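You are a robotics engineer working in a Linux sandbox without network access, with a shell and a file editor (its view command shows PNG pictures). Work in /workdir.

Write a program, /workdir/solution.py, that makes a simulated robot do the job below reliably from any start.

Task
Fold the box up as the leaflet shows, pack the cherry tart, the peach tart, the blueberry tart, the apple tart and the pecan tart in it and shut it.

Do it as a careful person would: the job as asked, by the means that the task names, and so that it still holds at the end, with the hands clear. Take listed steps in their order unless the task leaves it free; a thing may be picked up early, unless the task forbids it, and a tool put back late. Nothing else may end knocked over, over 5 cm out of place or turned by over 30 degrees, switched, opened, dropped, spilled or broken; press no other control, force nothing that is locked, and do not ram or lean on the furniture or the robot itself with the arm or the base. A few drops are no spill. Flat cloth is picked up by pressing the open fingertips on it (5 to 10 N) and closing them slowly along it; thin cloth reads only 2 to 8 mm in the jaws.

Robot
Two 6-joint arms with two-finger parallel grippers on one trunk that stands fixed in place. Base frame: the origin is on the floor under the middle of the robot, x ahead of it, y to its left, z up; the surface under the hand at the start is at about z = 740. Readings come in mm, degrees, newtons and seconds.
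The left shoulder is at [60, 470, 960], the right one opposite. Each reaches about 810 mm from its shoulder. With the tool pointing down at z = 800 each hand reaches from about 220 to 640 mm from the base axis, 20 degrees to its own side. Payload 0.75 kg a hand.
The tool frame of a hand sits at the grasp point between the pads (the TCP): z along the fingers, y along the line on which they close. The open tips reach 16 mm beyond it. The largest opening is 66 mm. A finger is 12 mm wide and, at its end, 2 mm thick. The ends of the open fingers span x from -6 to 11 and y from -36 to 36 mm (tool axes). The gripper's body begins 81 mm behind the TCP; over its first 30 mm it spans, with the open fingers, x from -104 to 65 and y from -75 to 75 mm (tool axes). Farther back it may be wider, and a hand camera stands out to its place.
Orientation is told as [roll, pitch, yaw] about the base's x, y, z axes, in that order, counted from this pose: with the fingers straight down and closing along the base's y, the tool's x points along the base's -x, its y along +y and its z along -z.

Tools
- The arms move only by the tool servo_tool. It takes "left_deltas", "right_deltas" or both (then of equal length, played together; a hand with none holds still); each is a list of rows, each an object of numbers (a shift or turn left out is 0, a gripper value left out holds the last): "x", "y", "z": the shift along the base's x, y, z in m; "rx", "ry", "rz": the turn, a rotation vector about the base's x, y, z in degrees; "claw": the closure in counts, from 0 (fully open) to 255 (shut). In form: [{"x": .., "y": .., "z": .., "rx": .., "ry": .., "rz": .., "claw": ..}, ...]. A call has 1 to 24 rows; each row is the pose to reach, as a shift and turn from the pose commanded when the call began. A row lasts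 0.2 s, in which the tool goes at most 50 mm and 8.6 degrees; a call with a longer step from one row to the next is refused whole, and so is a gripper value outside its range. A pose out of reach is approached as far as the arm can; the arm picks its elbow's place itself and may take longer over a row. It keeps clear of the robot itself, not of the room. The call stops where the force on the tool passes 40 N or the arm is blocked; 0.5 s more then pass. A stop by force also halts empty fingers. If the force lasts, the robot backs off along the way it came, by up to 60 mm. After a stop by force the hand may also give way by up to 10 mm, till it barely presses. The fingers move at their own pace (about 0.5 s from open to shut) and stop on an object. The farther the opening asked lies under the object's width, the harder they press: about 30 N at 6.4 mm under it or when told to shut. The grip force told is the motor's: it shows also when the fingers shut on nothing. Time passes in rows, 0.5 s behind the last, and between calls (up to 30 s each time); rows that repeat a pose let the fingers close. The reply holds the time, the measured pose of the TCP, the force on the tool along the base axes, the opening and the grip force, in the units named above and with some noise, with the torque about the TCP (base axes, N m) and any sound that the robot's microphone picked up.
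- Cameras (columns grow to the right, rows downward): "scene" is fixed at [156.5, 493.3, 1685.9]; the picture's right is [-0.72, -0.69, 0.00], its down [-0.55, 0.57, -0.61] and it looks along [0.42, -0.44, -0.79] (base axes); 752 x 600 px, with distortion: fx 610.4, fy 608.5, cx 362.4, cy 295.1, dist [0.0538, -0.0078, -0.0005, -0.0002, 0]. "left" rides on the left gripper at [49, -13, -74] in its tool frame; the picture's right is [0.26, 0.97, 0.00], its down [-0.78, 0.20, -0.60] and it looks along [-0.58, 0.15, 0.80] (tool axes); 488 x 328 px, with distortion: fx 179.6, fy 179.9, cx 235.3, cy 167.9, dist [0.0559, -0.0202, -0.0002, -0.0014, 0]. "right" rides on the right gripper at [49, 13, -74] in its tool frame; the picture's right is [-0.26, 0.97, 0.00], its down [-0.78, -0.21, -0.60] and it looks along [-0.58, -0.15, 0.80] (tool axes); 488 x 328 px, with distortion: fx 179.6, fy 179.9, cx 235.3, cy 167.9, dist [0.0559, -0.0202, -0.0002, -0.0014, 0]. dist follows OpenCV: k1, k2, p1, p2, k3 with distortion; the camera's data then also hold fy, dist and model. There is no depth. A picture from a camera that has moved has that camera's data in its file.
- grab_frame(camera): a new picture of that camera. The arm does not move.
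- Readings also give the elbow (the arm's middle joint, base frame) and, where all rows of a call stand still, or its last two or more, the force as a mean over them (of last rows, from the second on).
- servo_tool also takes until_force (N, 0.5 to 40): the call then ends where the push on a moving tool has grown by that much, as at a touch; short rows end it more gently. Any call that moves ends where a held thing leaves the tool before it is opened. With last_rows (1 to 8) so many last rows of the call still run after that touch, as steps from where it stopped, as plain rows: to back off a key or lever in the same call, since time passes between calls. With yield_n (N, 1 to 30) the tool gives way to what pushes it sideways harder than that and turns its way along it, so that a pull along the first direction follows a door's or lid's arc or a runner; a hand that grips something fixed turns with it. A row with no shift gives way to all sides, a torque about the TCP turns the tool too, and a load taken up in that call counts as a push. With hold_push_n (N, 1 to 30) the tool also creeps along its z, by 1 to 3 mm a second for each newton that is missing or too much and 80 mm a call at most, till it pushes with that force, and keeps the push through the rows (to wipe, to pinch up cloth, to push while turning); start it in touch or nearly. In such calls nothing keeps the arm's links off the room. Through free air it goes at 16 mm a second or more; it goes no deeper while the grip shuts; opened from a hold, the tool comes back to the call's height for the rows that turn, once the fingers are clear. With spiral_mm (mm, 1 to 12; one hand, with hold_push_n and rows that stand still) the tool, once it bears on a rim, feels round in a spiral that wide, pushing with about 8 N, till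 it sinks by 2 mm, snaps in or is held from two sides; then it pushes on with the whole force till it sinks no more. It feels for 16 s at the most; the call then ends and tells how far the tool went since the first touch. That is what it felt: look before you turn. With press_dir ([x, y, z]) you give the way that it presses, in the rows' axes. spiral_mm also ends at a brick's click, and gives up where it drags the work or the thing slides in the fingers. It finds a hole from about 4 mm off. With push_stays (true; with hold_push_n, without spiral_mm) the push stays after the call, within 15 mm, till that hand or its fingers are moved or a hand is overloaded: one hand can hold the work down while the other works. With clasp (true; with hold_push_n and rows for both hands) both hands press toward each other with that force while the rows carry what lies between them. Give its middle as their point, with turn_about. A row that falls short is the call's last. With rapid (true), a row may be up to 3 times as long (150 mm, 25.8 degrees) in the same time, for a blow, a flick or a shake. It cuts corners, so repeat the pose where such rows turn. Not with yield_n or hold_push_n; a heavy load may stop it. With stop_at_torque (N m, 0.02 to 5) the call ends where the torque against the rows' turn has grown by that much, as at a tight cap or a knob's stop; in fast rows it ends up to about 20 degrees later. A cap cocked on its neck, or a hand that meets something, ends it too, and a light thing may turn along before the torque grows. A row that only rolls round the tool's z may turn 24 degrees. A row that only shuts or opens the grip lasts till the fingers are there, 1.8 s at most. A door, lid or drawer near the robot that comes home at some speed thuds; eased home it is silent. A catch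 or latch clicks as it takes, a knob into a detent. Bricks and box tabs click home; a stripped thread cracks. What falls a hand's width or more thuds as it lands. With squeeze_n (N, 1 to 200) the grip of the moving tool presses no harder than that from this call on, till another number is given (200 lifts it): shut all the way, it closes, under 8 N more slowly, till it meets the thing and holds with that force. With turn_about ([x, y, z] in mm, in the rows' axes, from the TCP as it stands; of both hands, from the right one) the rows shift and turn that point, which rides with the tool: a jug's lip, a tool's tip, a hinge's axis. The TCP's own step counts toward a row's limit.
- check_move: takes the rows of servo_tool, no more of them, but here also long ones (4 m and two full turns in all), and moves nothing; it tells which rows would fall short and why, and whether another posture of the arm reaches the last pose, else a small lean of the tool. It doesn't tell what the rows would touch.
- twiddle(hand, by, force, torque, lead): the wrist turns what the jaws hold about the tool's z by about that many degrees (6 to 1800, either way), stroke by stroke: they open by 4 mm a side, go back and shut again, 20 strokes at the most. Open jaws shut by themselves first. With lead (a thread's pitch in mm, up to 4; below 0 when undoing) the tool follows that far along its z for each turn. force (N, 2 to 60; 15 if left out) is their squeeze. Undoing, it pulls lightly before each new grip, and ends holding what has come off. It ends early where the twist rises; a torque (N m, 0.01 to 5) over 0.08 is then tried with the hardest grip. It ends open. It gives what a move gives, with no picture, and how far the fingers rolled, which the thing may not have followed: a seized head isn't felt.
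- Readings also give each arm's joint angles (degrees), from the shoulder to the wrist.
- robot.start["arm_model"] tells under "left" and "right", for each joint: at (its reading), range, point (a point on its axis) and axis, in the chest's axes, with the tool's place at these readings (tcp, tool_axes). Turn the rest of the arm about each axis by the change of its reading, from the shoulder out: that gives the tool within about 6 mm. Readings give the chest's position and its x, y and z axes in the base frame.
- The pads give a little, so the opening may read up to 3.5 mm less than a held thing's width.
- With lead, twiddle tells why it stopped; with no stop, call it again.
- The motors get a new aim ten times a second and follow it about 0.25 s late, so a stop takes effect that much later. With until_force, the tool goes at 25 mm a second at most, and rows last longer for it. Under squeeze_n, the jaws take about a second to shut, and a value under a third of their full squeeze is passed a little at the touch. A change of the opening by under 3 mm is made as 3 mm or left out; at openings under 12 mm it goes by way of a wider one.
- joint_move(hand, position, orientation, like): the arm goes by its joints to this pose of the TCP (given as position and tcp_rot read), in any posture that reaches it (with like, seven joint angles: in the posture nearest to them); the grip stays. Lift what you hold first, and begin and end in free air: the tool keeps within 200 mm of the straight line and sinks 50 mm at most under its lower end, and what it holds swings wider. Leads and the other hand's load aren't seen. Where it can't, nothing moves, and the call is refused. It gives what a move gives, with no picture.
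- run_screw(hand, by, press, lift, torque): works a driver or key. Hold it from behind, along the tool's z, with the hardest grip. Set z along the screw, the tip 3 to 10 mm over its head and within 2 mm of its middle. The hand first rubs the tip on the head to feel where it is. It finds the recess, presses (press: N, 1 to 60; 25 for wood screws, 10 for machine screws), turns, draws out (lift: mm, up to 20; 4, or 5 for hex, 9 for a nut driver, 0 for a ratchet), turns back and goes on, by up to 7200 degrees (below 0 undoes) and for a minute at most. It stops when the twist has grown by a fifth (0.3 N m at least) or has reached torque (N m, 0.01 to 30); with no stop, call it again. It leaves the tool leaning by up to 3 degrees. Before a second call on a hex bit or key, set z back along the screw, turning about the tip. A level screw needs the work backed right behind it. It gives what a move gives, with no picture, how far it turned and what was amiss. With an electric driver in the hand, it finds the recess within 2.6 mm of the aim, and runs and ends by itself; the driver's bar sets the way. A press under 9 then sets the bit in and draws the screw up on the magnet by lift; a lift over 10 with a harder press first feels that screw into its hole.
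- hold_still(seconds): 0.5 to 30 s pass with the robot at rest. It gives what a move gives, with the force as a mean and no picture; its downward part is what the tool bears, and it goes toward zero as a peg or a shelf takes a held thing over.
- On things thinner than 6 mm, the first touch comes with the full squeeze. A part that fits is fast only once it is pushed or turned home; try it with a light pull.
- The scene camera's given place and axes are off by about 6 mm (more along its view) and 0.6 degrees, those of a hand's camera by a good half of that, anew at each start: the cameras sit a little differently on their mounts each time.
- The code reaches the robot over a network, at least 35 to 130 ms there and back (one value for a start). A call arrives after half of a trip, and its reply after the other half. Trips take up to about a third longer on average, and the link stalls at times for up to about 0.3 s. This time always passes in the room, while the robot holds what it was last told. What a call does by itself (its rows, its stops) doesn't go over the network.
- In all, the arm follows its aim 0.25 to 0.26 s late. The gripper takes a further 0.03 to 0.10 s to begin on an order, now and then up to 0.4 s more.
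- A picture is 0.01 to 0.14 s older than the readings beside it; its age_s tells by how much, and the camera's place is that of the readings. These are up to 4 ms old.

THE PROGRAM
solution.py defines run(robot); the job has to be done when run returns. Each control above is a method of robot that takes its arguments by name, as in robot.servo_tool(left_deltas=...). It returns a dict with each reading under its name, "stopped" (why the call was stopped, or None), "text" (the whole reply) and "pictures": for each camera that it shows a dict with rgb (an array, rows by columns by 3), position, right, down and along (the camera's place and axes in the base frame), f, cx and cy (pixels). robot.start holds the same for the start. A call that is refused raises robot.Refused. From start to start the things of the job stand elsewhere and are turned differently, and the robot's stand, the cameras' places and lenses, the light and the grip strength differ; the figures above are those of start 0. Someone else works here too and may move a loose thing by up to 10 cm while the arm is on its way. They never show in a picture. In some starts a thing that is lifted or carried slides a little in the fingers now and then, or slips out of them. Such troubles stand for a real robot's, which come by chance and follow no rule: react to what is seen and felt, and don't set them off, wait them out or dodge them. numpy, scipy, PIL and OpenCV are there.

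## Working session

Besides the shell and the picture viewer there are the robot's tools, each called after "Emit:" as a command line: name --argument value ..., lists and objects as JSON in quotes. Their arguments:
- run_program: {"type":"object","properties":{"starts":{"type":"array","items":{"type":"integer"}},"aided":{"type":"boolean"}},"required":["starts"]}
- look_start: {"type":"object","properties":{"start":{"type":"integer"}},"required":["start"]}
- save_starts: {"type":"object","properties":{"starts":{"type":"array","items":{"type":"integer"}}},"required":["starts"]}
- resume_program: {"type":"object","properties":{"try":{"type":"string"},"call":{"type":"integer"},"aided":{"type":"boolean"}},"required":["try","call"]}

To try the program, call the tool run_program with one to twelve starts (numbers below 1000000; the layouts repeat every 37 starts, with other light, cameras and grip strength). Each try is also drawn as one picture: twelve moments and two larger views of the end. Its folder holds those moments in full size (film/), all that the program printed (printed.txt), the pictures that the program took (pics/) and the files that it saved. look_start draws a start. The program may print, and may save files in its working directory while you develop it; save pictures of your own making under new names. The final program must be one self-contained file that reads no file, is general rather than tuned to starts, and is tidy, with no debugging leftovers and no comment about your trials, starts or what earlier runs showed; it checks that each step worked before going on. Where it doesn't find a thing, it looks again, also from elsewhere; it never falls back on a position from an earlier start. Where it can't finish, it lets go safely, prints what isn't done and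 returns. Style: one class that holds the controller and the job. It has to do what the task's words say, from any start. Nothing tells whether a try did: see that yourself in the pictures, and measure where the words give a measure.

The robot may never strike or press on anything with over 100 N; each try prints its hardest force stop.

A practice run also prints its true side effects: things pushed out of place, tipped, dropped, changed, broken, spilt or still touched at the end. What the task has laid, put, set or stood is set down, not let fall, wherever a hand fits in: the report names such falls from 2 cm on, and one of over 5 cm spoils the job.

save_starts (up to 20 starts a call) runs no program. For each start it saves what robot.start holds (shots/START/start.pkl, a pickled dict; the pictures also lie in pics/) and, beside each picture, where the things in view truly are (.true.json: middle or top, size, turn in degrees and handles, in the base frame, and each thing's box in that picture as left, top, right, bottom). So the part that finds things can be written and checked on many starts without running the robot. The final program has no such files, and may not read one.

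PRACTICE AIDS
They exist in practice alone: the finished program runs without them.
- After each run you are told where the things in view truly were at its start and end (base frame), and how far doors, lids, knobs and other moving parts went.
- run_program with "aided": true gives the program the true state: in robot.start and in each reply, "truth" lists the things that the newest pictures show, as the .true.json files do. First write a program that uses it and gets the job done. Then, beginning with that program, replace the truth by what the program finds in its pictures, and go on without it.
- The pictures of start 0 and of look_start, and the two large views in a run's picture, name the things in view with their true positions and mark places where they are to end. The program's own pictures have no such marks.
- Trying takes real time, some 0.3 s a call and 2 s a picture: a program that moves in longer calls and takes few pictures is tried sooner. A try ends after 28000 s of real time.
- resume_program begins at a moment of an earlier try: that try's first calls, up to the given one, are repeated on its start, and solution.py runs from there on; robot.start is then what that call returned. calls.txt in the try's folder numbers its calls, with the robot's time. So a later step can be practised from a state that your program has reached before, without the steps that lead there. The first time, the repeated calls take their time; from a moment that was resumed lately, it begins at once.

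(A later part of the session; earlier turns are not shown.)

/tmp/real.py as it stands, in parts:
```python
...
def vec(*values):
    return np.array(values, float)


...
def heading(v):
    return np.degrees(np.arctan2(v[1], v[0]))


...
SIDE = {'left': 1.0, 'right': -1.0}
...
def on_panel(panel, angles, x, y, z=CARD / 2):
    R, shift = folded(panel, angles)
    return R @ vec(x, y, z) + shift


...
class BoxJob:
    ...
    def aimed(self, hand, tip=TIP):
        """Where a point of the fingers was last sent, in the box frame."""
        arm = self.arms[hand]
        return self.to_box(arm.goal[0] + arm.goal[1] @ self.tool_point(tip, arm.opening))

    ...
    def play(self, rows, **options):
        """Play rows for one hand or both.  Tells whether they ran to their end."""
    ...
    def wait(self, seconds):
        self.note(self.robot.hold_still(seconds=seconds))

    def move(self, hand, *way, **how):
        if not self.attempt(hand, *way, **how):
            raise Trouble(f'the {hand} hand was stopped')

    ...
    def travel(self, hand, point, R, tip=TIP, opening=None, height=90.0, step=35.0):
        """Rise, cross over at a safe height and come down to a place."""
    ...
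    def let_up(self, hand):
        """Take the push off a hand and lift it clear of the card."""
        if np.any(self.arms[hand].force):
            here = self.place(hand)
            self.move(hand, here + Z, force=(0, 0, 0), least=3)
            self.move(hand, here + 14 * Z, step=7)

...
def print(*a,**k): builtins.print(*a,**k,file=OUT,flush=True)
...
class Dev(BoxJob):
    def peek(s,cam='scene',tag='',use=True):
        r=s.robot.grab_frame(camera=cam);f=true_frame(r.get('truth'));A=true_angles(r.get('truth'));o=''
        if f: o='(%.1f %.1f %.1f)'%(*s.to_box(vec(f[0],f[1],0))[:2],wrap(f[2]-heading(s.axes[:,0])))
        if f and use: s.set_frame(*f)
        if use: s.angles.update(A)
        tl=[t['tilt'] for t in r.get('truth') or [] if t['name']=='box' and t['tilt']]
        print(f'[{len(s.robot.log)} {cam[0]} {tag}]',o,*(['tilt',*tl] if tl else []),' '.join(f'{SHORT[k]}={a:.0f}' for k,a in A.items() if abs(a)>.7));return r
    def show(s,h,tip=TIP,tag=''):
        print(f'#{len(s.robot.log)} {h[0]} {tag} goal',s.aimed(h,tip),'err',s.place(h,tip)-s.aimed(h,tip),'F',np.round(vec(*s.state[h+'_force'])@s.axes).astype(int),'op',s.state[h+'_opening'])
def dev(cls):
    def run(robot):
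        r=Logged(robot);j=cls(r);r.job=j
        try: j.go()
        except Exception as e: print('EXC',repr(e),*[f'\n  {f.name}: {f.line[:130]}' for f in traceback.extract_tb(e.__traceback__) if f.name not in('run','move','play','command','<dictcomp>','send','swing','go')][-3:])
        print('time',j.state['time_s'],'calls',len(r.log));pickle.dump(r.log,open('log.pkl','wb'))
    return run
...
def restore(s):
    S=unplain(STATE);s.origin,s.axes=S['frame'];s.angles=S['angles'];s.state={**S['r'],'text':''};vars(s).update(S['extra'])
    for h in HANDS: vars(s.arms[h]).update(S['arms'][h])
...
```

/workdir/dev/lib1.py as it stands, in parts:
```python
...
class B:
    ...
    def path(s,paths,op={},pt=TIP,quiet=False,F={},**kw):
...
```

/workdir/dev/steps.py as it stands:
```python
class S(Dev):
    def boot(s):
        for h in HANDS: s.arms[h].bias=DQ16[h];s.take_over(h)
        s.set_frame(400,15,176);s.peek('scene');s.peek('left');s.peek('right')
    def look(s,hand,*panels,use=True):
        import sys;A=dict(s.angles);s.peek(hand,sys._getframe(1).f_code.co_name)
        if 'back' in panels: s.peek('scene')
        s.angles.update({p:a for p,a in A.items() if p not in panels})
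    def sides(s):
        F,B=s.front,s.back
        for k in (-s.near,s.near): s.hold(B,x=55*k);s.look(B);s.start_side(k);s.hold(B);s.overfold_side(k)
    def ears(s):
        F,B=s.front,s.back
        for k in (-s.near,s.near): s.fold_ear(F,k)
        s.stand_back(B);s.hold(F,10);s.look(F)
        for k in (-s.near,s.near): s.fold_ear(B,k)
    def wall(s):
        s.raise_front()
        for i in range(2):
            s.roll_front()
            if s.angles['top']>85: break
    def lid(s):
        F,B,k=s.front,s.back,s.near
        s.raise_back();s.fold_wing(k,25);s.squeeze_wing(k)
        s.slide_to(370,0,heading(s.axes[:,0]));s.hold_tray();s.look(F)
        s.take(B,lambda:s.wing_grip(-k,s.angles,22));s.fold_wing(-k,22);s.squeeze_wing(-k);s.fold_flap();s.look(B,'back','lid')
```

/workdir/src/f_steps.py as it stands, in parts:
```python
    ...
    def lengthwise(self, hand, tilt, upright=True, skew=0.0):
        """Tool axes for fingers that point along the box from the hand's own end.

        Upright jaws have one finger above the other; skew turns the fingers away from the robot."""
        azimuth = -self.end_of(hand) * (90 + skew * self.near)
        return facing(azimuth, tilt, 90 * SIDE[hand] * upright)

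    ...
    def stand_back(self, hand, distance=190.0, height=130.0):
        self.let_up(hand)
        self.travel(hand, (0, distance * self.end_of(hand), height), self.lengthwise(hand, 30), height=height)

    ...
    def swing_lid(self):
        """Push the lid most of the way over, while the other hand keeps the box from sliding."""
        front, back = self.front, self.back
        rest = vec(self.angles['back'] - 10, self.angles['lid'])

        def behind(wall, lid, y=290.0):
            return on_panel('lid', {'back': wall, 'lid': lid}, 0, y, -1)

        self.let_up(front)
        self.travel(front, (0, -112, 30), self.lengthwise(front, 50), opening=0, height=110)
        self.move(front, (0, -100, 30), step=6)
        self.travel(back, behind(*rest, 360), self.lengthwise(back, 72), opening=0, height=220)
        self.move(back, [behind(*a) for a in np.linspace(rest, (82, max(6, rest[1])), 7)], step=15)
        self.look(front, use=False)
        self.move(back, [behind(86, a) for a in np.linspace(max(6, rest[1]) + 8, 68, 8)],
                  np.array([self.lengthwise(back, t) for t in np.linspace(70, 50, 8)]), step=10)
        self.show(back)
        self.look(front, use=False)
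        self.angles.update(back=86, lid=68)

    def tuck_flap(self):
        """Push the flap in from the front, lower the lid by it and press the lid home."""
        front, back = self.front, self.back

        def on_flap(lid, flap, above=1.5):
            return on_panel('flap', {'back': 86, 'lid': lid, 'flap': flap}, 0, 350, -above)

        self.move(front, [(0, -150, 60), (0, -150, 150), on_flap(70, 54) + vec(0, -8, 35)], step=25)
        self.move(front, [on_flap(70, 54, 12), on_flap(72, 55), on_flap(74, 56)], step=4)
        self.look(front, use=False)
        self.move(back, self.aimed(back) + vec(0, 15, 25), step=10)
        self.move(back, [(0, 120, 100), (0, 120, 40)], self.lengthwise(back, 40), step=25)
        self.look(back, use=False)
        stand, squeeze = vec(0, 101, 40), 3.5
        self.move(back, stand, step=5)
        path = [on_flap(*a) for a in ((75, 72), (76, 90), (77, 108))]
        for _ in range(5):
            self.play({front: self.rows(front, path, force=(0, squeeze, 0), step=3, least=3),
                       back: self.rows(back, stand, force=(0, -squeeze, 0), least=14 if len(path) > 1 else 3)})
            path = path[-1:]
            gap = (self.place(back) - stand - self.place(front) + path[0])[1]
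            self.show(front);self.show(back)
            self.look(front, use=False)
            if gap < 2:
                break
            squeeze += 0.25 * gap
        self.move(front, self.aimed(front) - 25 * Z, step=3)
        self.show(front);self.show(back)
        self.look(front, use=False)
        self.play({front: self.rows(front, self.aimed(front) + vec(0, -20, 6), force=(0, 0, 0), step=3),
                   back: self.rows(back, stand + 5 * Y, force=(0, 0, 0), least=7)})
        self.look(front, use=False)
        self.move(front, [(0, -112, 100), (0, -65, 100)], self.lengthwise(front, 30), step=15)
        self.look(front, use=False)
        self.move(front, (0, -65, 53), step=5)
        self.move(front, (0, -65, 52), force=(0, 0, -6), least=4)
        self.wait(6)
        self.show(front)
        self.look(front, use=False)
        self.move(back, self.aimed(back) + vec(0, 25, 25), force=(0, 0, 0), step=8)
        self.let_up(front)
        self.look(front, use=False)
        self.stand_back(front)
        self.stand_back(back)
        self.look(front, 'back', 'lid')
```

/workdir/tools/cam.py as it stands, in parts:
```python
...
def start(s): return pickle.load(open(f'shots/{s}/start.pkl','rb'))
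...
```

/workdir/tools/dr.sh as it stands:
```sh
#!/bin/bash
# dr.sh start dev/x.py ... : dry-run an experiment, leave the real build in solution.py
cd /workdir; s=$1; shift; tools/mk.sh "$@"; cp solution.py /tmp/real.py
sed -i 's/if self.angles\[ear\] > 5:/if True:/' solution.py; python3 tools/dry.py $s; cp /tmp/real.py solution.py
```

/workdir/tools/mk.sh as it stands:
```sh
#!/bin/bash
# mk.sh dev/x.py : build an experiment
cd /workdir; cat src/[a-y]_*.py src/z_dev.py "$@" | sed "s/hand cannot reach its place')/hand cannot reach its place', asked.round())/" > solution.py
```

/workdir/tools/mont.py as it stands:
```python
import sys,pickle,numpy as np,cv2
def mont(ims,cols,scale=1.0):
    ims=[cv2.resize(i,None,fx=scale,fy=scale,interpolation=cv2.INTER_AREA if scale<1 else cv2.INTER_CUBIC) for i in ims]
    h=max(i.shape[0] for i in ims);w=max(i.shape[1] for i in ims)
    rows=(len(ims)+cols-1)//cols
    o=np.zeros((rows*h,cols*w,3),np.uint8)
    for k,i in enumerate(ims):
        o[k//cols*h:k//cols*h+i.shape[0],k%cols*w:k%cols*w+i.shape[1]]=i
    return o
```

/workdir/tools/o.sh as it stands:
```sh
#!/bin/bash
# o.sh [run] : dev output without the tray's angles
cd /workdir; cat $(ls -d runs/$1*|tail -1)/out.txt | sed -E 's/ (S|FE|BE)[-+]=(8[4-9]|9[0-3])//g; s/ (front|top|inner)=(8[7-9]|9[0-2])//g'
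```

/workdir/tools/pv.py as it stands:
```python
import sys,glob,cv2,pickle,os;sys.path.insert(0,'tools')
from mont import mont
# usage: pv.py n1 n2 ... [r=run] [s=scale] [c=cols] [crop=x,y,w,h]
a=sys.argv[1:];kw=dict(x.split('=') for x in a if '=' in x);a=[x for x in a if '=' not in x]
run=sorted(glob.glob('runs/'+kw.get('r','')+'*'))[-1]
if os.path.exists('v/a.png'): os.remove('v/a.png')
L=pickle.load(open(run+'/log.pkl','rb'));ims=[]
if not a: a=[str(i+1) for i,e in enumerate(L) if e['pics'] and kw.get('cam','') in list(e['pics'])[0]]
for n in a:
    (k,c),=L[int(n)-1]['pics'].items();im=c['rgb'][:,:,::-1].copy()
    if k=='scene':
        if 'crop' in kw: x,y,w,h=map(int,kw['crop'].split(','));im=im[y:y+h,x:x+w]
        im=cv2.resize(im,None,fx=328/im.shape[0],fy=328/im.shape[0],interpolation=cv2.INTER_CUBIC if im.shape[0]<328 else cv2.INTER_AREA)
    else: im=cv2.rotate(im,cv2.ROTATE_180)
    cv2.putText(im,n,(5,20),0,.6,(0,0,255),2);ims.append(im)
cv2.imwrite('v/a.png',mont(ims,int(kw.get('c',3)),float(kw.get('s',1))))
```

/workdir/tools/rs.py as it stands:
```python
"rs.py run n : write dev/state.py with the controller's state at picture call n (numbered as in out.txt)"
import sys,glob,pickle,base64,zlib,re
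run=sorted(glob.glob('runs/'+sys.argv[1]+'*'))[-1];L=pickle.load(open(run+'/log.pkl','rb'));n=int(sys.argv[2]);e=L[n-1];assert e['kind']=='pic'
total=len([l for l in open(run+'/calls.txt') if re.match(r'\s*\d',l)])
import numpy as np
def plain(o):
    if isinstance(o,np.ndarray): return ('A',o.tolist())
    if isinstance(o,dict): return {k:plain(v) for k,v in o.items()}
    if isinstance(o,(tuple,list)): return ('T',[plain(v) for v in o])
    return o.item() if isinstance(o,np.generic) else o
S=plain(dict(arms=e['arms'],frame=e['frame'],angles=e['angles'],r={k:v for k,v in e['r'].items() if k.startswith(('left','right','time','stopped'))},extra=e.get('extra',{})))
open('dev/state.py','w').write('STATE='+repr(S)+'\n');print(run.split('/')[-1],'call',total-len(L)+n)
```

View /workdir/v/a.png

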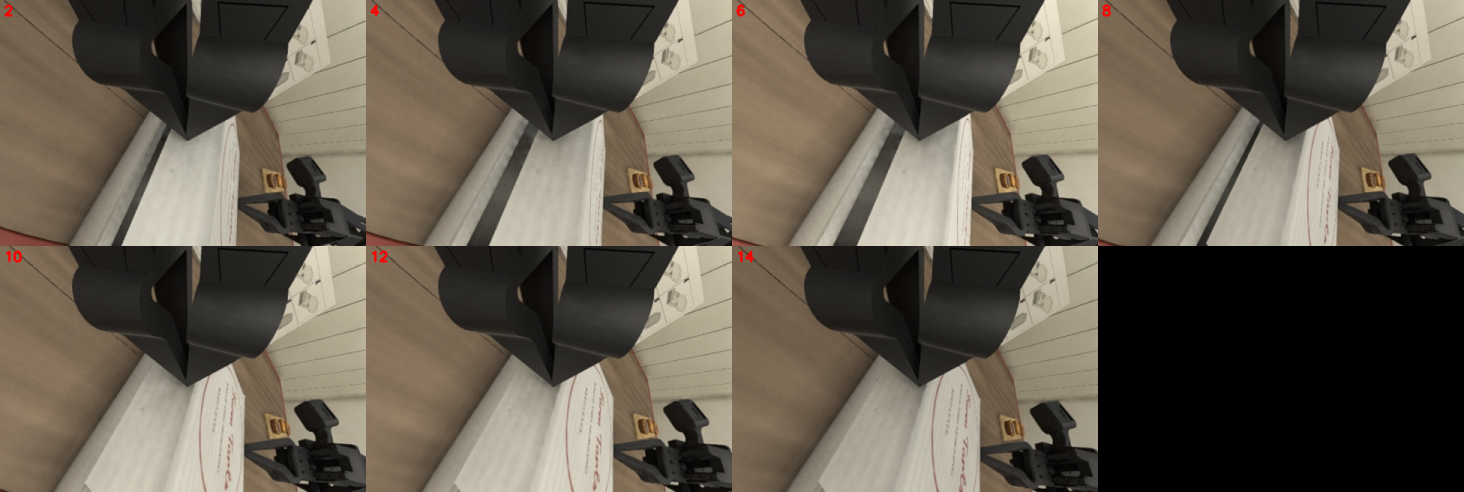

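```bash
cd /workdir; python3 - <<'E'
s=open('src/f_steps.py').read()
s=s.replace("def behind(wall, lid, y=290.0):","def behind(wall, lid, y=250.0):")
s=s.replace("""        self.move(back, [behind(*a) for a in np.linspace(rest, (82, max(6, rest[1])), 7)], step=15)
""","""        self.move(back, [behind(*a) for a in np.linspace((*rest, 295), (82, max(6, rest[1]), 250), 7)], step=15)
""")
s=s.replace("max(6, rest[1]) + 8, 68, 8)]","max(6, rest[1]) + 8, 66, 8)]")
s=s.replace("""        self.travel(front, (0, -112, 30), self.lengthwise(front, 50), opening=0, height=110)
        self.move(front, (0, -100, 30), step=6)""","""        self.travel(front, (0, -112, 30), self.lengthwise(front, 56), opening=0, height=110)
        self.move(front, (0, -100, 30), step=6)""")
a=s.index("    def tuck_flap(self):")
s=s[:a]+'''    def tuck_flap(self):
        """Take the lid's corner between the fingers, push the flap in, lower the lid and press it home."""
        front, back = self.front, self.back
        high = (3, -SIDE[front], 16)

        def corner(*stages, above=0.0, **how):
            points, turns, gapes = [], [], []
            for lid, flap in stages:
                angles = {'back': 88, 'lid': lid, 'flap': flap}
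                top = on_panel('lid', angles, 0, 303, 0)
                span = top - on_panel('flap', angles, 0, 359, 0)
                points.append(top + above * Z)
                turns.append(self.lengthwise(front, heading(span[1:])))
                gapes.append(np.linalg.norm(span))
            return self.rows(front, points, np.array(turns), high, gapes, **how)

        self.move(front, [(0, -165, 60), (0, -165, 160)], step=25)
        self.play({front: corner((66, 54), above=30, step=25)})
        self.play({front: corner((66, 54), (72, 54), step=5)})
        self.look(front, use=False)
        self.move(back, self.aimed(back) + vec(0, 15, 25), step=10)
        self.move(back, [(0, 120, 100), (0, 120, 40)], self.lengthwise(back, 40), step=25)
        self.look(back, use=False)
        stand = vec(0, 100, 40)
        self.move(back, stand, step=5)
        rows = corner((72, 70), (72, 88), (73, 108), force=(0, 2.5, 0), step=7)
        self.play({front: rows, back: self.rows(back, stand, force=(0, -2.5, 0), least=len(rows))})
        self.show(front, high);self.show(back)
        self.look(front, use=False)
        self.play({front: corner((77, 106), (81.5, 104), step=3)})
        self.show(front, high);self.show(back)
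        self.look(front, use=False)
        top = self.aimed(front, high)
        rows = self.rows(front, [top, top], np.array([self.lengthwise(front, t) for t in (33, 12)]), high, (42, 60),
                         force=(0, 0, 0), step=4)
        self.play({front: rows, back: self.rows(back, stand + 3 * Y, force=(0, 0, 0), least=len(rows))})
        self.look(front, use=False)
        self.move(front, (0, -61.5, 53), tip=high, step=4)
        self.move(front, (0, -61.5, 52), tip=high, force=(0, 0, -6), least=4)
        self.wait(6)
        self.show(front, high)
        self.look(front, use=False)
        self.move(back, self.aimed(back) + vec(0, 25, 25), force=(0, 0, 0), step=8)
        self.let_up(front)
        self.look(front, use=False)
        self.stand_back(front)
        self.stand_back(back)
        self.look(front, 'back', 'lid')
'''
open('src/f_steps.py','w').write(s)
E
cat > dev/f4.py <<'E'
class E(S):
    def go(s):
        s.restore();s.angles.update(back=30,lid=0)
        s.swing_lid();s.tuck_flap();s.wait(30);s.peek('left');s.peek('scene')
run=dev(E)
E
python3 tools/rs.py 052 116;tools/dr.sh 16 dev/state.py dev/steps.py dev/f4.py
```

```text
052_start16 call 328
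calls 45 time 97
```

Emit:
resume_program --try "052_start16" --call 328 --aided true

```text
start 16: the program ran to its end; ended at 679 s after 45 calls; force stops 0; side effects: none; picture: runs/056_start16/film.png
truly, at the start (base frame, mm): box middle [349.0, 18.0, 741.0], turned 176.0 degrees; cherry tart middle [596.0, -591.0, 760.0], turned 21.0 degrees; box inside top [349.0, 17.0, 743.0], turned 176.0 degrees; peach tart middle [568.0, -506.0, 760.0], turned 61.0 degrees; blueberry tart middle [531.0, -424.0, 760.0], turned 101.0 degrees; apple tart middle [508.0, 412.0, 760.0], turned 141.0 degrees; pecan tart middle [471.0, 499.0, 760.0], turned -179.0 degrees; box front wall middle [357.0, 139.0, 741.0], turned to -0.0 degrees (shut 90.0, open 0.0); box wall top middle [359.0, 166.0, 741.0], turned to -0.0 degrees (shut 90.0, open 0.0); box inner wall middle [361.0, 193.0, 741.0], turned to 0.0 degrees (shut 90.0, open 0.0); box right front ear middle [242.0, 149.0, 741.0], turned to -0.0 degrees (shut 90.0, open 0.0); box right side middle [233.0, 26.0, 741.0], turned to 0.0 degrees (shut 90.0, open 0.0); box left front ear middle [472.0, 133.0, 741.0], turned to -0.0 degrees (shut 90.0, open 0.0); box left side middle [464.0, 10.0, 741.0], turned to 0.0 degrees (shut 90.0, open 0.0); box back wall middle [340.0, -102.0, 741.0], turned to -0.0 degrees (shut 90.0, open 0.0); box lid flap middle [325.0, -328.0, 741.0], turned to 0.0 degrees (shut 90.0, open 0.0)
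truly, at the end (base frame, mm): box middle [351.0, 11.0, 741.0], turned -177.0 degrees; cherry tart middle [596.0, -591.0, 760.0], turned 21.0 degrees; box inside top [351.0, 10.0, 743.0], turned -177.0 degrees; peach tart middle [568.0, -506.0, 760.0], turned 61.0 degrees; blueberry tart middle [531.0, -424.0, 760.0], turned 101.0 degrees; apple tart middle [508.0, 412.0, 760.0], turned 141.0 degrees; pecan tart middle [471.0, 499.0, 760.0], turned -179.0 degrees; box lid middle [357.0, -96.0, 868.0], turned to 52.2 degrees (shut 90.0, open 0.0); box wall top middle [346.0, 105.0, 790.0], turned to 88.8 degrees (shut 90.0, open 0.0); box right lid wing middle [269.0, -82.0, 867.0], turned to 87.9 degrees (shut 90.0, open 0.0); box left lid wing middle [443.0, -73.0, 867.0], turned to 89.6 degrees (shut 90.0, open 0.0); box lid flap middle [355.0, -60.0, 966.0], turned to 49.7 degrees (shut 90.0, open 0.0); box back wall middle [357.0, -101.0, 760.0], turned to 50.0 degrees (shut 90.0, open 0.0); box front wall middle [346.0, 108.0, 766.0], turned to 89.4 degrees (shut 90.0, open 0.0); box left back ear middle [421.0, -80.0, 766.0], turned to 86.3 degrees (shut 90.0, open 0.0); box right back ear middle [292.0, -86.0, 765.0], turned to 88.6 degrees (shut 90.0, open 0.0)
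truly, parts that move: box front wall turns from 90 (shut) to 0 (open) degrees: -0 at the start, -0 to 90.1 on the way, 89.4 at the end; box wall top turns from 90 (shut) to 0 (open) degrees: -0 at the start, -0 to 89.3 on the way, 88.8 at the end; box inner wall turns from 90 (shut) to 0 (open) degrees: 0 at the start, 0 to 89.8 on the way, 89.8 at the end; box right front ear turns from 90 (shut) to 0 (open) degrees: -0 at the start, -0 to -0 on the way, -0 at the end; box right side turns from 90 (shut) to 0 (open) degrees: 0 at the start, 0 to 90.1 on the way, 90.1 at the end; box left front ear turns from 90 (shut) to 0 (open) degrees: -0 at the start, -0 to -0 on the way, -0 at the end; box left side turns from 90 (shut) to 0 (open) degrees: 0 at the start, 0 to 89.2 on the way, 89.2 at the end; box back wall turns from 90 (shut) to 0 (open) degrees: -0 at the start, -0 to 90.6 on the way, 50 at the end
```

```bash
cd /workdir; tools/o.sh
```

```text
[12 l swing_lid] (1.2 4.9 -0.4) tilt 9 back=76 lid=4 flap=54 W-=90 W+=86
#13 r  goal [  0.    8.3 101.4] err [-1.6  1.   0.7] F [3 4 4] op 0.0
[14 l swing_lid] (-1.6 -5.2 -0.3) back=91 lid=58 flap=54 W-=90 BE+=94 W+=88
[18 l tuck_flap] (0.3 -0.4 -0.2) back=90 lid=68 flap=58 W-=90 W+=88
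[21 r tuck_flap] (0.0 0.0 0.0) back=90 lid=68 flap=57 W-=90 W+=88
#23 l  goal [ -0.  -50.7 102.8] err [3.6 3.5 0.9] F [-2 -3  3] op 35.8
#23 r  goal [ -0. 100.  40.] err [ 1.8 -3.6 -0.2] F [3 6 3] op 0.0
[24 l tuck_flap] (3.6 -3.1 0.8) back=90 lid=70 flap=124 W-=90 W+=88
#25 l  goal [ -0.  -56.9  80.2] err [4.  4.3 2. ] F [ 0 -1  3] op 36.3
#25 r  goal [ -2.1 103.1  40. ] err [ 4.2 -6.4 -0.1] F [3 4 3] op 0.0
[26 l tuck_flap] (3.9 -2.3 0.6) back=90 lid=77 flap=120 W-=90 W+=88
[28 l tuck_flap] (-0.9 -2.3 -1.5) back=90 lid=79 flap=67 W-=90 W+=88
#31 l  goal [ -0.  -61.5  52. ] err [-1.4  2.5  4.6] F [-2  4 13] op 61.0
[32 l tuck_flap] (0.4 -1.7 0.3) back=91 lid=87 flap=29 W-=90 W+=88
[36 l tuck_flap] (-0.1 -1.7 0.1) back=90 lid=83 flap=48 W-=90 W+=88
[41 l tuck_flap] (-0.2 -1.3 0.2) back=50 lid=52 flap=50 W-=90 W+=88
[42 s ] (0.0 0.0 0.0) back=50 lid=52 flap=50 W-=90 W+=88
[44 l ] (0.0 0.0 0.0) back=50 lid=52 flap=50 W-=90 W+=88
[45 s ] (0.0 0.0 0.0) back=50 lid=52 flap=50 W-=90 W+=88
time 679.1 calls 45
```

```bash
cd /workdir; python3 - <<'E'
s=open('src/f_steps.py').read()
s=s.replace("on_panel('flap', angles, 0, 359, 0)","on_panel('flap', angles, 0, 356, 0)")
s=s.replace("force=(0, 2.5, 0), step=7)","force=(0, 1.7, 0), step=7)").replace("force=(0, -2.5, 0), least=len(rows))","force=(0, -1.7, 0), least=len(rows))")
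s=s.replace("corner((77, 106), (81.5, 104), step=3)","corner((77, 106), (85, 102), step=3)")
s=s.replace("for t in (33, 12)]), high, (42, 60)","for t in (33, 12)]), high, (34, 60)")
open('src/f_steps.py','w').write(s)
E
tools/mk.sh dev/state.py dev/steps.py dev/f4.py
```

```text
(no output)
```

Emit:
resume_program --try "052_start16" --call 328 --aided true

```text
start 16: the program ran to its end; ended at 680 s after 45 calls; force stops 0; side effects: none; picture: runs/057_start16/film.png
truly, at the start (base frame, mm): box middle [349.0, 18.0, 741.0], turned 176.0 degrees; cherry tart middle [596.0, -591.0, 760.0], turned 21.0 degrees; box inside top [349.0, 17.0, 743.0], turned 176.0 degrees; peach tart middle [568.0, -506.0, 760.0], turned 61.0 degrees; blueberry tart middle [531.0, -424.0, 760.0], turned 101.0 degrees; apple tart middle [508.0, 412.0, 760.0], turned 141.0 degrees; pecan tart middle [471.0, 499.0, 760.0], turned -179.0 degrees; box front wall middle [357.0, 139.0, 741.0], turned to -0.0 degrees (shut 90.0, open 0.0); box wall top middle [359.0, 166.0, 741.0], turned to -0.0 degrees (shut 90.0, open 0.0); box inner wall middle [361.0, 193.0, 741.0], turned to 0.0 degrees (shut 90.0, open 0.0); box right front ear middle [242.0, 149.0, 741.0], turned to -0.0 degrees (shut 90.0, open 0.0); box right side middle [233.0, 26.0, 741.0], turned to 0.0 degrees (shut 90.0, open 0.0); box left front ear middle [472.0, 133.0, 741.0], turned to -0.0 degrees (shut 90.0, open 0.0); box left side middle [464.0, 10.0, 741.0], turned to 0.0 degrees (shut 90.0, open 0.0); box back wall middle [340.0, -102.0, 741.0], turned to -0.0 degrees (shut 90.0, open 0.0); box lid flap middle [325.0, -328.0, 741.0], turned to 0.0 degrees (shut 90.0, open 0.0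)
truly, at the end (base frame, mm): cherry tart middle [596.0, -591.0, 760.0], turned 21.0 degrees; peach tart middle [568.0, -506.0, 760.0], turned 61.0 degrees; blueberry tart middle [531.0, -424.0, 760.0], turned 101.0 degrees; apple tart middle [508.0, 412.0, 760.0], turned 141.0 degrees; pecan tart middle [471.0, 499.0, 760.0], turned -179.0 degrees; box wall top middle [343.0, 104.0, 790.0], turned to 89.4 degrees (shut 90.0, open 0.0); box back wall middle [359.0, -86.0, 766.0], turned to 87.5 degrees (shut 90.0, open 0.0); box front wall middle [343.0, 107.0, 766.0], turned to 89.4 degrees (shut 90.0, open 0.0); box inner wall middle [343.0, 100.0, 766.0], turned to 89.8 degrees (shut 90.0, open 0.0); box lid middle [352.0, 4.0, 786.0], turned to 94.5 degrees (shut 90.0, open 0.0); box right lid wing middle [264.0, -1.0, 767.0], turned to 87.9 degrees (shut 90.0, open 0.0); box left lid wing middle [438.0, 14.0, 767.0], turned to 89.6 degrees (shut 90.0, open 0.0); box left side middle [442.0, 19.0, 766.0], turned to 89.6 degrees (shut 90.0, open 0.0); box right side middle [260.0, 3.0, 766.0], turned to 90.1 degrees (shut 90.0, open 0.0); cooling board middle [489.0, 455.0, 745.0], turned 21.0 degrees; cooling board middle [565.0, -507.0, 745.0], turned 21.0 degrees
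truly, parts that move: box front wall turns from 90 (shut) to 0 (open) degrees: -0 at the start, -0 to 89.9 on the way, 89.4 at the end; box wall top turns from 90 (shut) to 0 (open) degrees: -0 at the start, -0 to 89.4 on the way, 89.4 at the end; box inner wall turns from 90 (shut) to 0 (open) degrees: 0 at the start, 0 to 89.8 on the way, 89.8 at the end; box right front ear turns from 90 (shut) to 0 (open) degrees: -0 at the start, -0 to -0 on the way, -0 at the end; box right side turns from 90 (shut) to 0 (open) degrees: 0 at the start, 0 to 90.1 on the way, 90.1 at the end; box left front ear turns from 90 (shut) to 0 (open) degrees: -0 at the start, -0 to -0 on the way, -0 at the end; box left side turns from 90 (shut) to 0 (open) degrees: 0 at the start, 0 to 89.6 on the way, 89.6 at the end; box back wall turns from 90 (shut) to 0 (open) degrees: -0 at the start, -0 to 90.5 on the way, 87.5 at the end
```

```bash
cd /workdir; tools/o.sh
```

```text
[12 l swing_lid] (0.9 4.9 -0.1) tilt 9 back=76 lid=4 flap=54 W-=90 W+=86
#13 r  goal [ -0.    8.3 101.4] err [-2.   1.2  0.6] F [5 4 3] op 0.0
[14 l swing_lid] (-0.6 -3.7 -0.3) back=90 lid=59 flap=54 W-=90 W+=88
[18 l tuck_flap] (0.0 0.7 -0.1) back=90 lid=68 flap=57 W-=90 W+=88
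[21 r tuck_flap] (0.0 0.0 0.0) back=90 lid=68 flap=57 W-=90 W+=88
#23 l  goal [  0.  -50.7 102.8] err [0.9 1.8 1.4] F [-1 -3  4] op 33.9
#23 r  goal [ -0. 100.  40.] err [-0.  -1.4 -0.9] F [3 9 2] op 0.0
[24 l tuck_flap] (1.5 -0.7 0.3) back=90 lid=72 flap=118 W-=90 W+=88
#25 l  goal [  0.  -58.4  70.7] err [2.  3.1 4.5] F [ 1 -5  8] op 36.5
#25 r  goal [ -1.  100.7  40. ] err [ 0.6 -2.5 -1. ] F [4 7 2] op 0.0
[26 l tuck_flap] (1.9 -1.4 1.1) back=90 lid=83 flap=117 W-=90 W+=88
[28 l tuck_flap] (1.0 -6.7 -0.3) back=87 lid=86 flap=90 W-=90
#31 l  goal [  0.  -61.5  52. ] err [ 2.2 -4.9 -7.3] F [0 1 6] op 60.2
[32 l tuck_flap] (2.1 -4.9 0.4) back=88 lid=94 flap=86 W-=90
[36 l tuck_flap] (-0.1 -1.0 0.0) back=88 lid=94 flap=85 W-=90
[41 l tuck_flap] (0.1 0.1 -0.1) back=88 lid=94 flap=85 W-=90 W+=88
[42 s ] (-0.0 0.1 0.1) back=88 lid=94 W-=90 W+=88
[44 l ] (0.0 0.0 0.0) back=88 lid=94 W-=90 W+=88
[45 s ] (0.0 0.0 0.0) back=88 lid=94 W-=90 W+=88
time 679.9 calls 45
```

```bash
cd /workdir; python3 tools/pv.py r=049 c=6 s=0.55; tools/o.sh 049 | head -50
```

```text
[1 s ] (51.5 0.2 0.0) 
[2 l ] (0.0 0.0 0.0) 
[3 r ] (0.0 0.0 0.0) 
[19 r go] (6.0 -0.4 -3.4) 
[25 r sides] (0.0 0.1 -0.0) 
[40 l lift_ear] (-0.1 1.0 -0.6) FE-=15
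[54 l start_side] (0.0 0.0 0.0) S-=16 FE-=10
[66 l overfold_side] (1.2 -0.1 0.6) S-=74 FE-=10
[69 l overfold_side] (4.0 -0.2 1.2) inner=1 S-=148 FE-=-33 BE-=-32
[71 l overfold_side] (0.0 0.0 0.0) inner=1 FE-=-4 BE-=-15 BE+=1
[77 r sides] (0.9 0.9 -0.0) inner=1 FE-=-4 BE-=-15 BE+=1
[93 l lift_ear] (-0.2 0.6 0.3) inner=1 BE-=-15 FE+=12 BE+=1
[107 l start_side] (-0.4 0.4 0.1) inner=1 BE-=-15 S+=16 FE+=11 BE+=1
[119 l overfold_side] (-1.1 0.7 -0.6) inner=1 BE-=-15 S+=74 FE+=12 BE+=1
[122 l overfold_side] (-2.9 1.4 -1.5) inner=1 BE-=-15 S+=152 FE+=-49 BE+=-48
[124 l overfold_side] (0.0 0.0 0.0) inner=1 BE-=-15 FE+=-17 BE+=-25
[130 l fold_ear] (0.2 0.2 -0.2) inner=1 FE-=151 BE-=-15 BE+=-25
[132 l fold_ear] (0.0 0.0 0.0) inner=1 BE-=-15 BE+=-25
[138 l fold_ear] (0.0 0.0 0.0) inner=1 BE-=-15 FE+=148
[140 l fold_ear] (0.0 0.0 0.0) inner=1 BE-=-15
[150 l ears] (0.0 0.2 0.0) inner=1
[156 r fold_ear] (-0.2 0.0 0.0) inner=1 BE-=146
[158 r fold_ear] (0.0 0.0 0.0) inner=1 S-=83
[164 r fold_ear] (0.0 0.0 0.0) inner=1 S-=83 BE+=152
[166 r fold_ear] (0.0 0.0 0.0) inner=1 S-=83
[174 r slip_beneath] (0.0 0.0 0.0) inner=1 S-=83
[188 r slip_beneath] (-0.1 5.8 -1.4) front=10 top=5 inner=4 S-=83
[191 l raise_front] (0.0 0.2 0.0) top=6 inner=5 S-=83
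[197 l roll_front] (0.3 -0.1 -0.2) top=98 inner=46
[199 l roll_front] (0.5 -0.2 0.2) top=96 inner=63
[201 l roll_front] (0.5 -0.7 0.3) top=96 inner=63
[204 l roll_front] (0.2 -0.0 0.0) top=96 inner=63
[207 l roll_front] (-0.0 -0.5 0.1) front=51 top=56 inner=35
[214 l roll_front] (0.3 0.5 0.1) front=84 top=22 inner=109 FE+=95
[216 l roll_front] (3.6 -4.2 0.4) front=83 top=24 inner=106 FE+=94
[218 l roll_front] (0.0 0.0 0.0) front=82 top=28 inner=103 FE+=94
[221 l roll_front] (1.0 -0.5 0.1) front=74 top=30 inner=94
[224 l roll_front] (1.1 -2.5 1.3) tilt 7 front=63 top=29 back=6
[232 l slip_beneath] (-0.1 -2.7 -1.2) front=51 top=40 inner=60
[246 l slip_beneath] (-2.8 -1.9 0.5) front=45 top=49 inner=75 lid=4 FE-=94
[248 r raise_back] (0.0 0.0 0.0) front=45 top=49 inner=75 FE-=99 FE+=97
[250 r raise_back] (-0.0 -0.2 -0.0) front=45 top=49 inner=75 FE-=100 FE+=98
   !251 right hand out of reach, approached as far as the arm can: row 3 (row 3: the arm can't take that pose from this posture; short by 6.0 mm and 1.0 degrees)
EXC Trouble('the right hand was stopped') 
  lid: s.raise_back();s.fold_wing(k,25);s.angles.update(back=42,lid=-6);s.look(B,'back','lid') 
  raise_back: self.follow(hand, [self.wing_grip(k, {'back': 32 + 58 * t, 'lid': 18 - 15 * t}, 25) 
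  follow: self.move(hand, [pose[0] for pose in poses], np.array([pose[1] for pose in poses]), GRASP, **how)
time 431.9 calls 251
```

View /workdir/v/a.png

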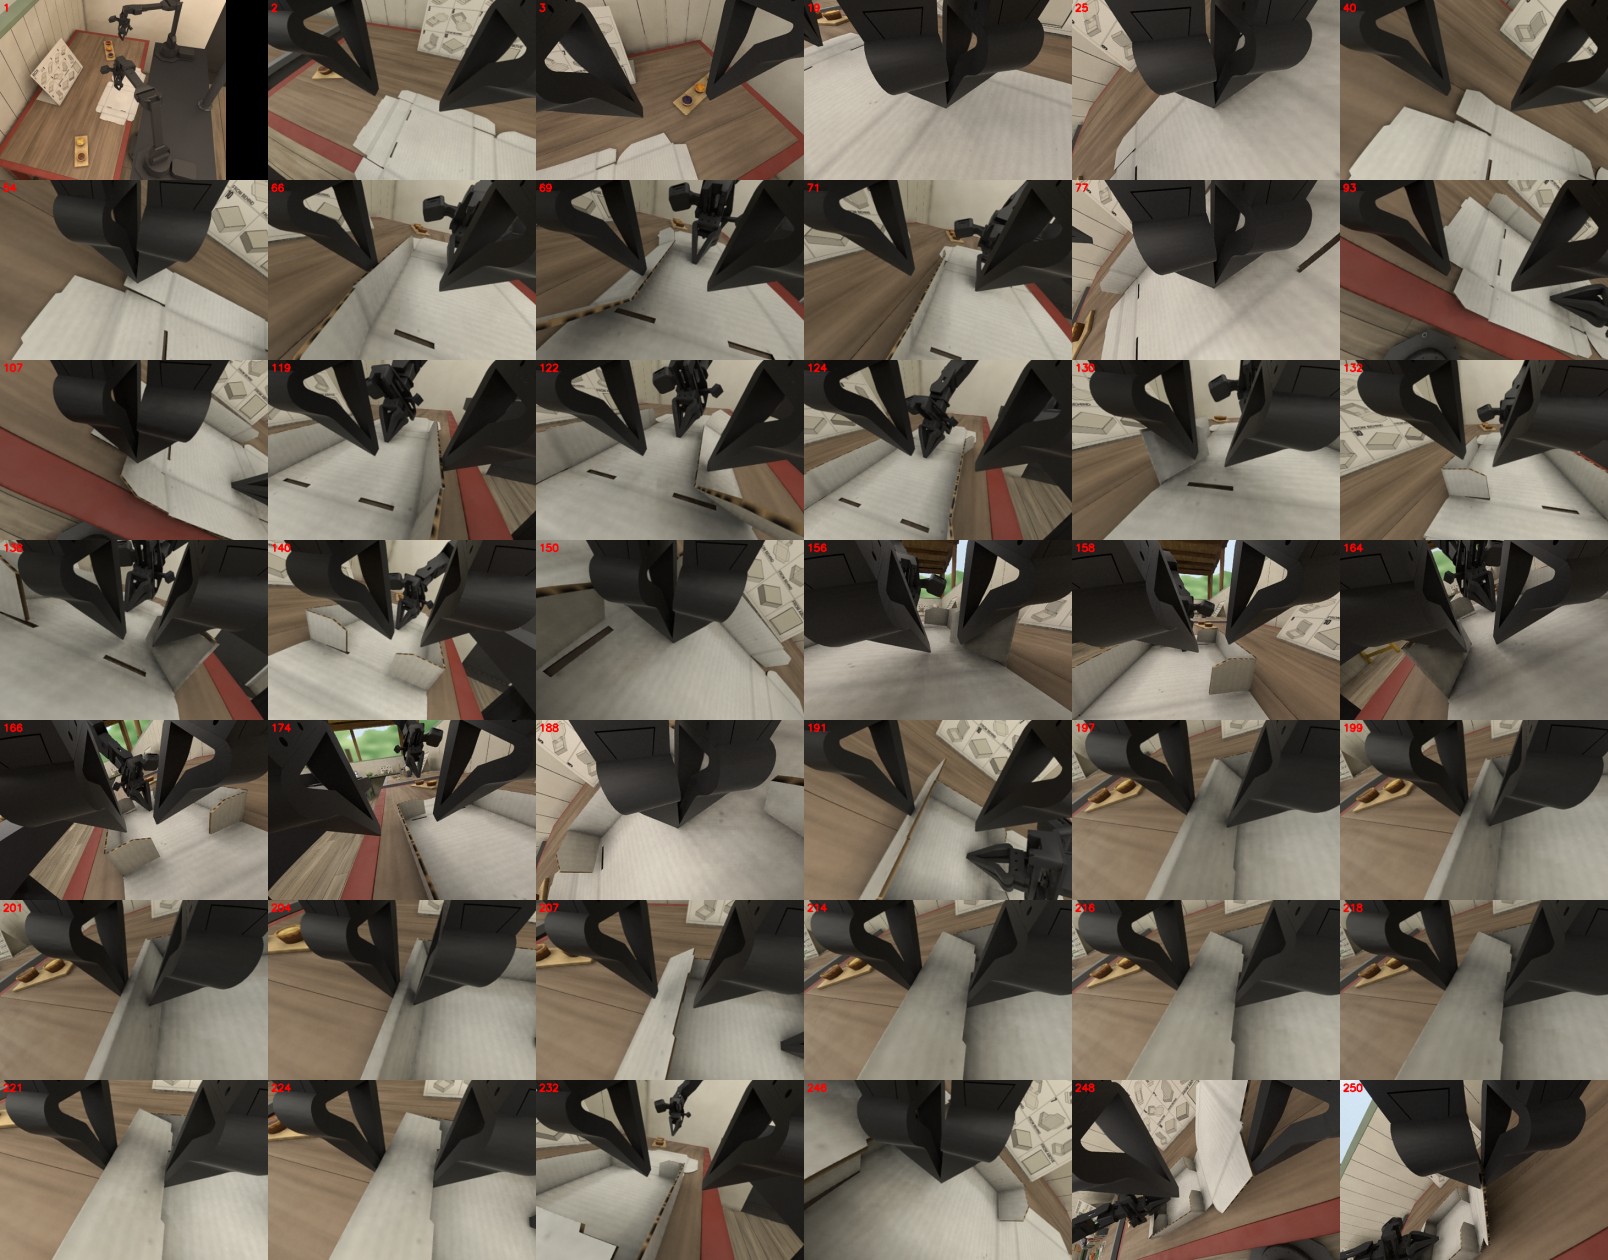

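```bash
cd /workdir; python3 - <<'E'
import sys,cv2,pickle,glob;sys.path.insert(0,'tools')
from mont import mont
ims=[]
ds=sorted(int(d.split('/')[1]) for d in glob.glob('shots/*'));print(ds)
for n in ds[:36]:
    s=pickle.load(open(f'shots/{n}/start.pkl','rb'));im=s['pictures']['scene']['rgb'][:,:,::-1].copy()
    im=cv2.resize(im,(263,210),interpolation=cv2.INTER_AREA);cv2.putText(im,str(n),(5,20),0,.6,(0,0,255),2);ims.append(im)
cv2.imwrite('v/a.png',mont(ims,6,1))
E
cat tools/lay.py; python3 tools/lay.py
```

```text
[0, 1, 2, 3, 4, 5, 6, 7, 8, 9, 10, 11, 12, 13, 14, 15, 16, 17, 18, 19, 20, 21, 22, 23, 24, 25, 26, 27, 28, 29, 30, 31, 32, 33, 34, 35, 36]
import json,glob,numpy as np
def layouts():
    out={}
    for n in range(37):
        T={}
        for f in glob.glob(f'/workdir/shots/{n}/pics/*.true.json'):
            for t in json.load(open(f))['things']: T[t['name']]=t
        out[n]=T
    return out
if __name__=='__main__':
    for n,T in layouts().items():
        b=T.get('box');f=lambda k:'%4d,%4d'%tuple(T[k+' tart']['centre'][:2]) if k+' tart' in T else '    ?    '
        print(n,'box %d %d %d'%(*b['centre'][:2],b['yaw']%360),'|',*[f(k) for k in('cherry','peach','blueberry')],'|',f('apple'),f('pecan'))
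0 box 431 75 180 |  523,-367  610,-392  698,-408 |  523, 419  617, 415
1 box 390 73 147 |  405,-430  465,-362  518,-289 |  466, 507  553, 473
2 box 409 4 151 |  425,-386  514,-371  601,-348 |  510, 373  604, 370
3 box 401 148 143 |  445,-520  447,-430  440,-340 |  683, 447  598, 407
4 box 361 -12 350 |  308,-324  397,-311  484,-289 |  308, 472  359, 551
5 box 420 98 184 |  381,-425  460,-383  535,-332 |  389, 559  295, 564
6 box 375 143 205 |  623,-452  547,-403  468,-361 |  392, 498  485, 513
7 box 464 -21 185 |  274,-467  350,-516  430,-558 |  498, 374  471, 284
8 box 432 175 172 |  541,-274  451,-287  364,-308 |  578, 480  487, 459
9 box 414 -105 15 |  547,-506  614,-445  674,-378 |  378, 399  471, 414
10 box 392 -23 148 |  326,-444  326,-534  336,-624 |  399, 405  350, 324
11 box 415 126 176 |  499,-315  447,-388  403,-467 |  424, 452  503, 504
12 box 364 -73 170 |  444,-499  533,-487  621,-467 |  441, 477  371, 414
13 box 397 -151 148 |  539,-484  477,-551  423,-622 |  453, 340  364, 309
14 box 428 88 176 |  621,-509  621,-419  612,-329 |  390, 517  347, 434
15 box 430 179 178 |  499,-377  418,-337  333,-306 |  433, 583  393, 498
16 box 349 18 176 |  596,-591  568,-506  531,-424 |  508, 412  471, 499
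17 box 464 57 188 |  587,-413  506,-453  430,-501 |  487, 356  467, 448
18 box 474 28 159 |  329,-426  416,-401  500,-369 |  546, 442  627, 491
19 box 454 65 182 |  517,-561  480,-479  434,-401 |  501, 457  495, 551
20 box 437 105 150 |  517,-355  529,-444  549,-532 |  552, 497  483, 434
21 box 476 32 183 |  409,-465  361,-541  321,-622 |  395, 391  328, 324
22 box 361 40 198 |  360,-645  334,-558  300,-475 |  409, 318  315, 320
23 box 323 91 199 |  565,-297  524,-378  492,-462 |  572, 489  479, 501
24 box 405 46 185 |  446,-450  516,-506  592,-556 |  485, 422  534, 502
25 box 412 113 144 |  633,-362  562,-417  496,-479 |  451, 450  527, 505
26 box 389 61 186 |  336,-574  417,-535  494,-488 |  534, 333  626, 350
27 box 376 97 153 |  307,-379  395,-399  484,-410 |  439, 479  355, 436
28 box 450 56 178 |  619,-432  529,-426  439,-429 |  552, 434  468, 476
29 box 393 125 176 |  396,-375  425,-460  462,-542 |  537, 389  619, 342
30 box 389 -100 0 |  343,-477  432,-493  522,-500 |  404, 372  314, 345
31 box 408 91 152 |  437,-537  474,-454  503,-369 |  486, 376  541, 453
32 box 330 70 159 |  516,-312  605,-298  692,-275 |  424, 415  335, 444
33 box 365 39 203 |  373,-398  461,-420  550,-434 |  439, 451  516, 505
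34 box 474 -2 163 |  321,-443  410,-462  499,-472 |  501, 378  540, 292
35 box 478 -16 171 |  398,-526  488,-536  578,-536 |  331, 299  418, 336
36 box 450 120 171 |     ?         ?      407,-398 |  503, 494  488, 401
```

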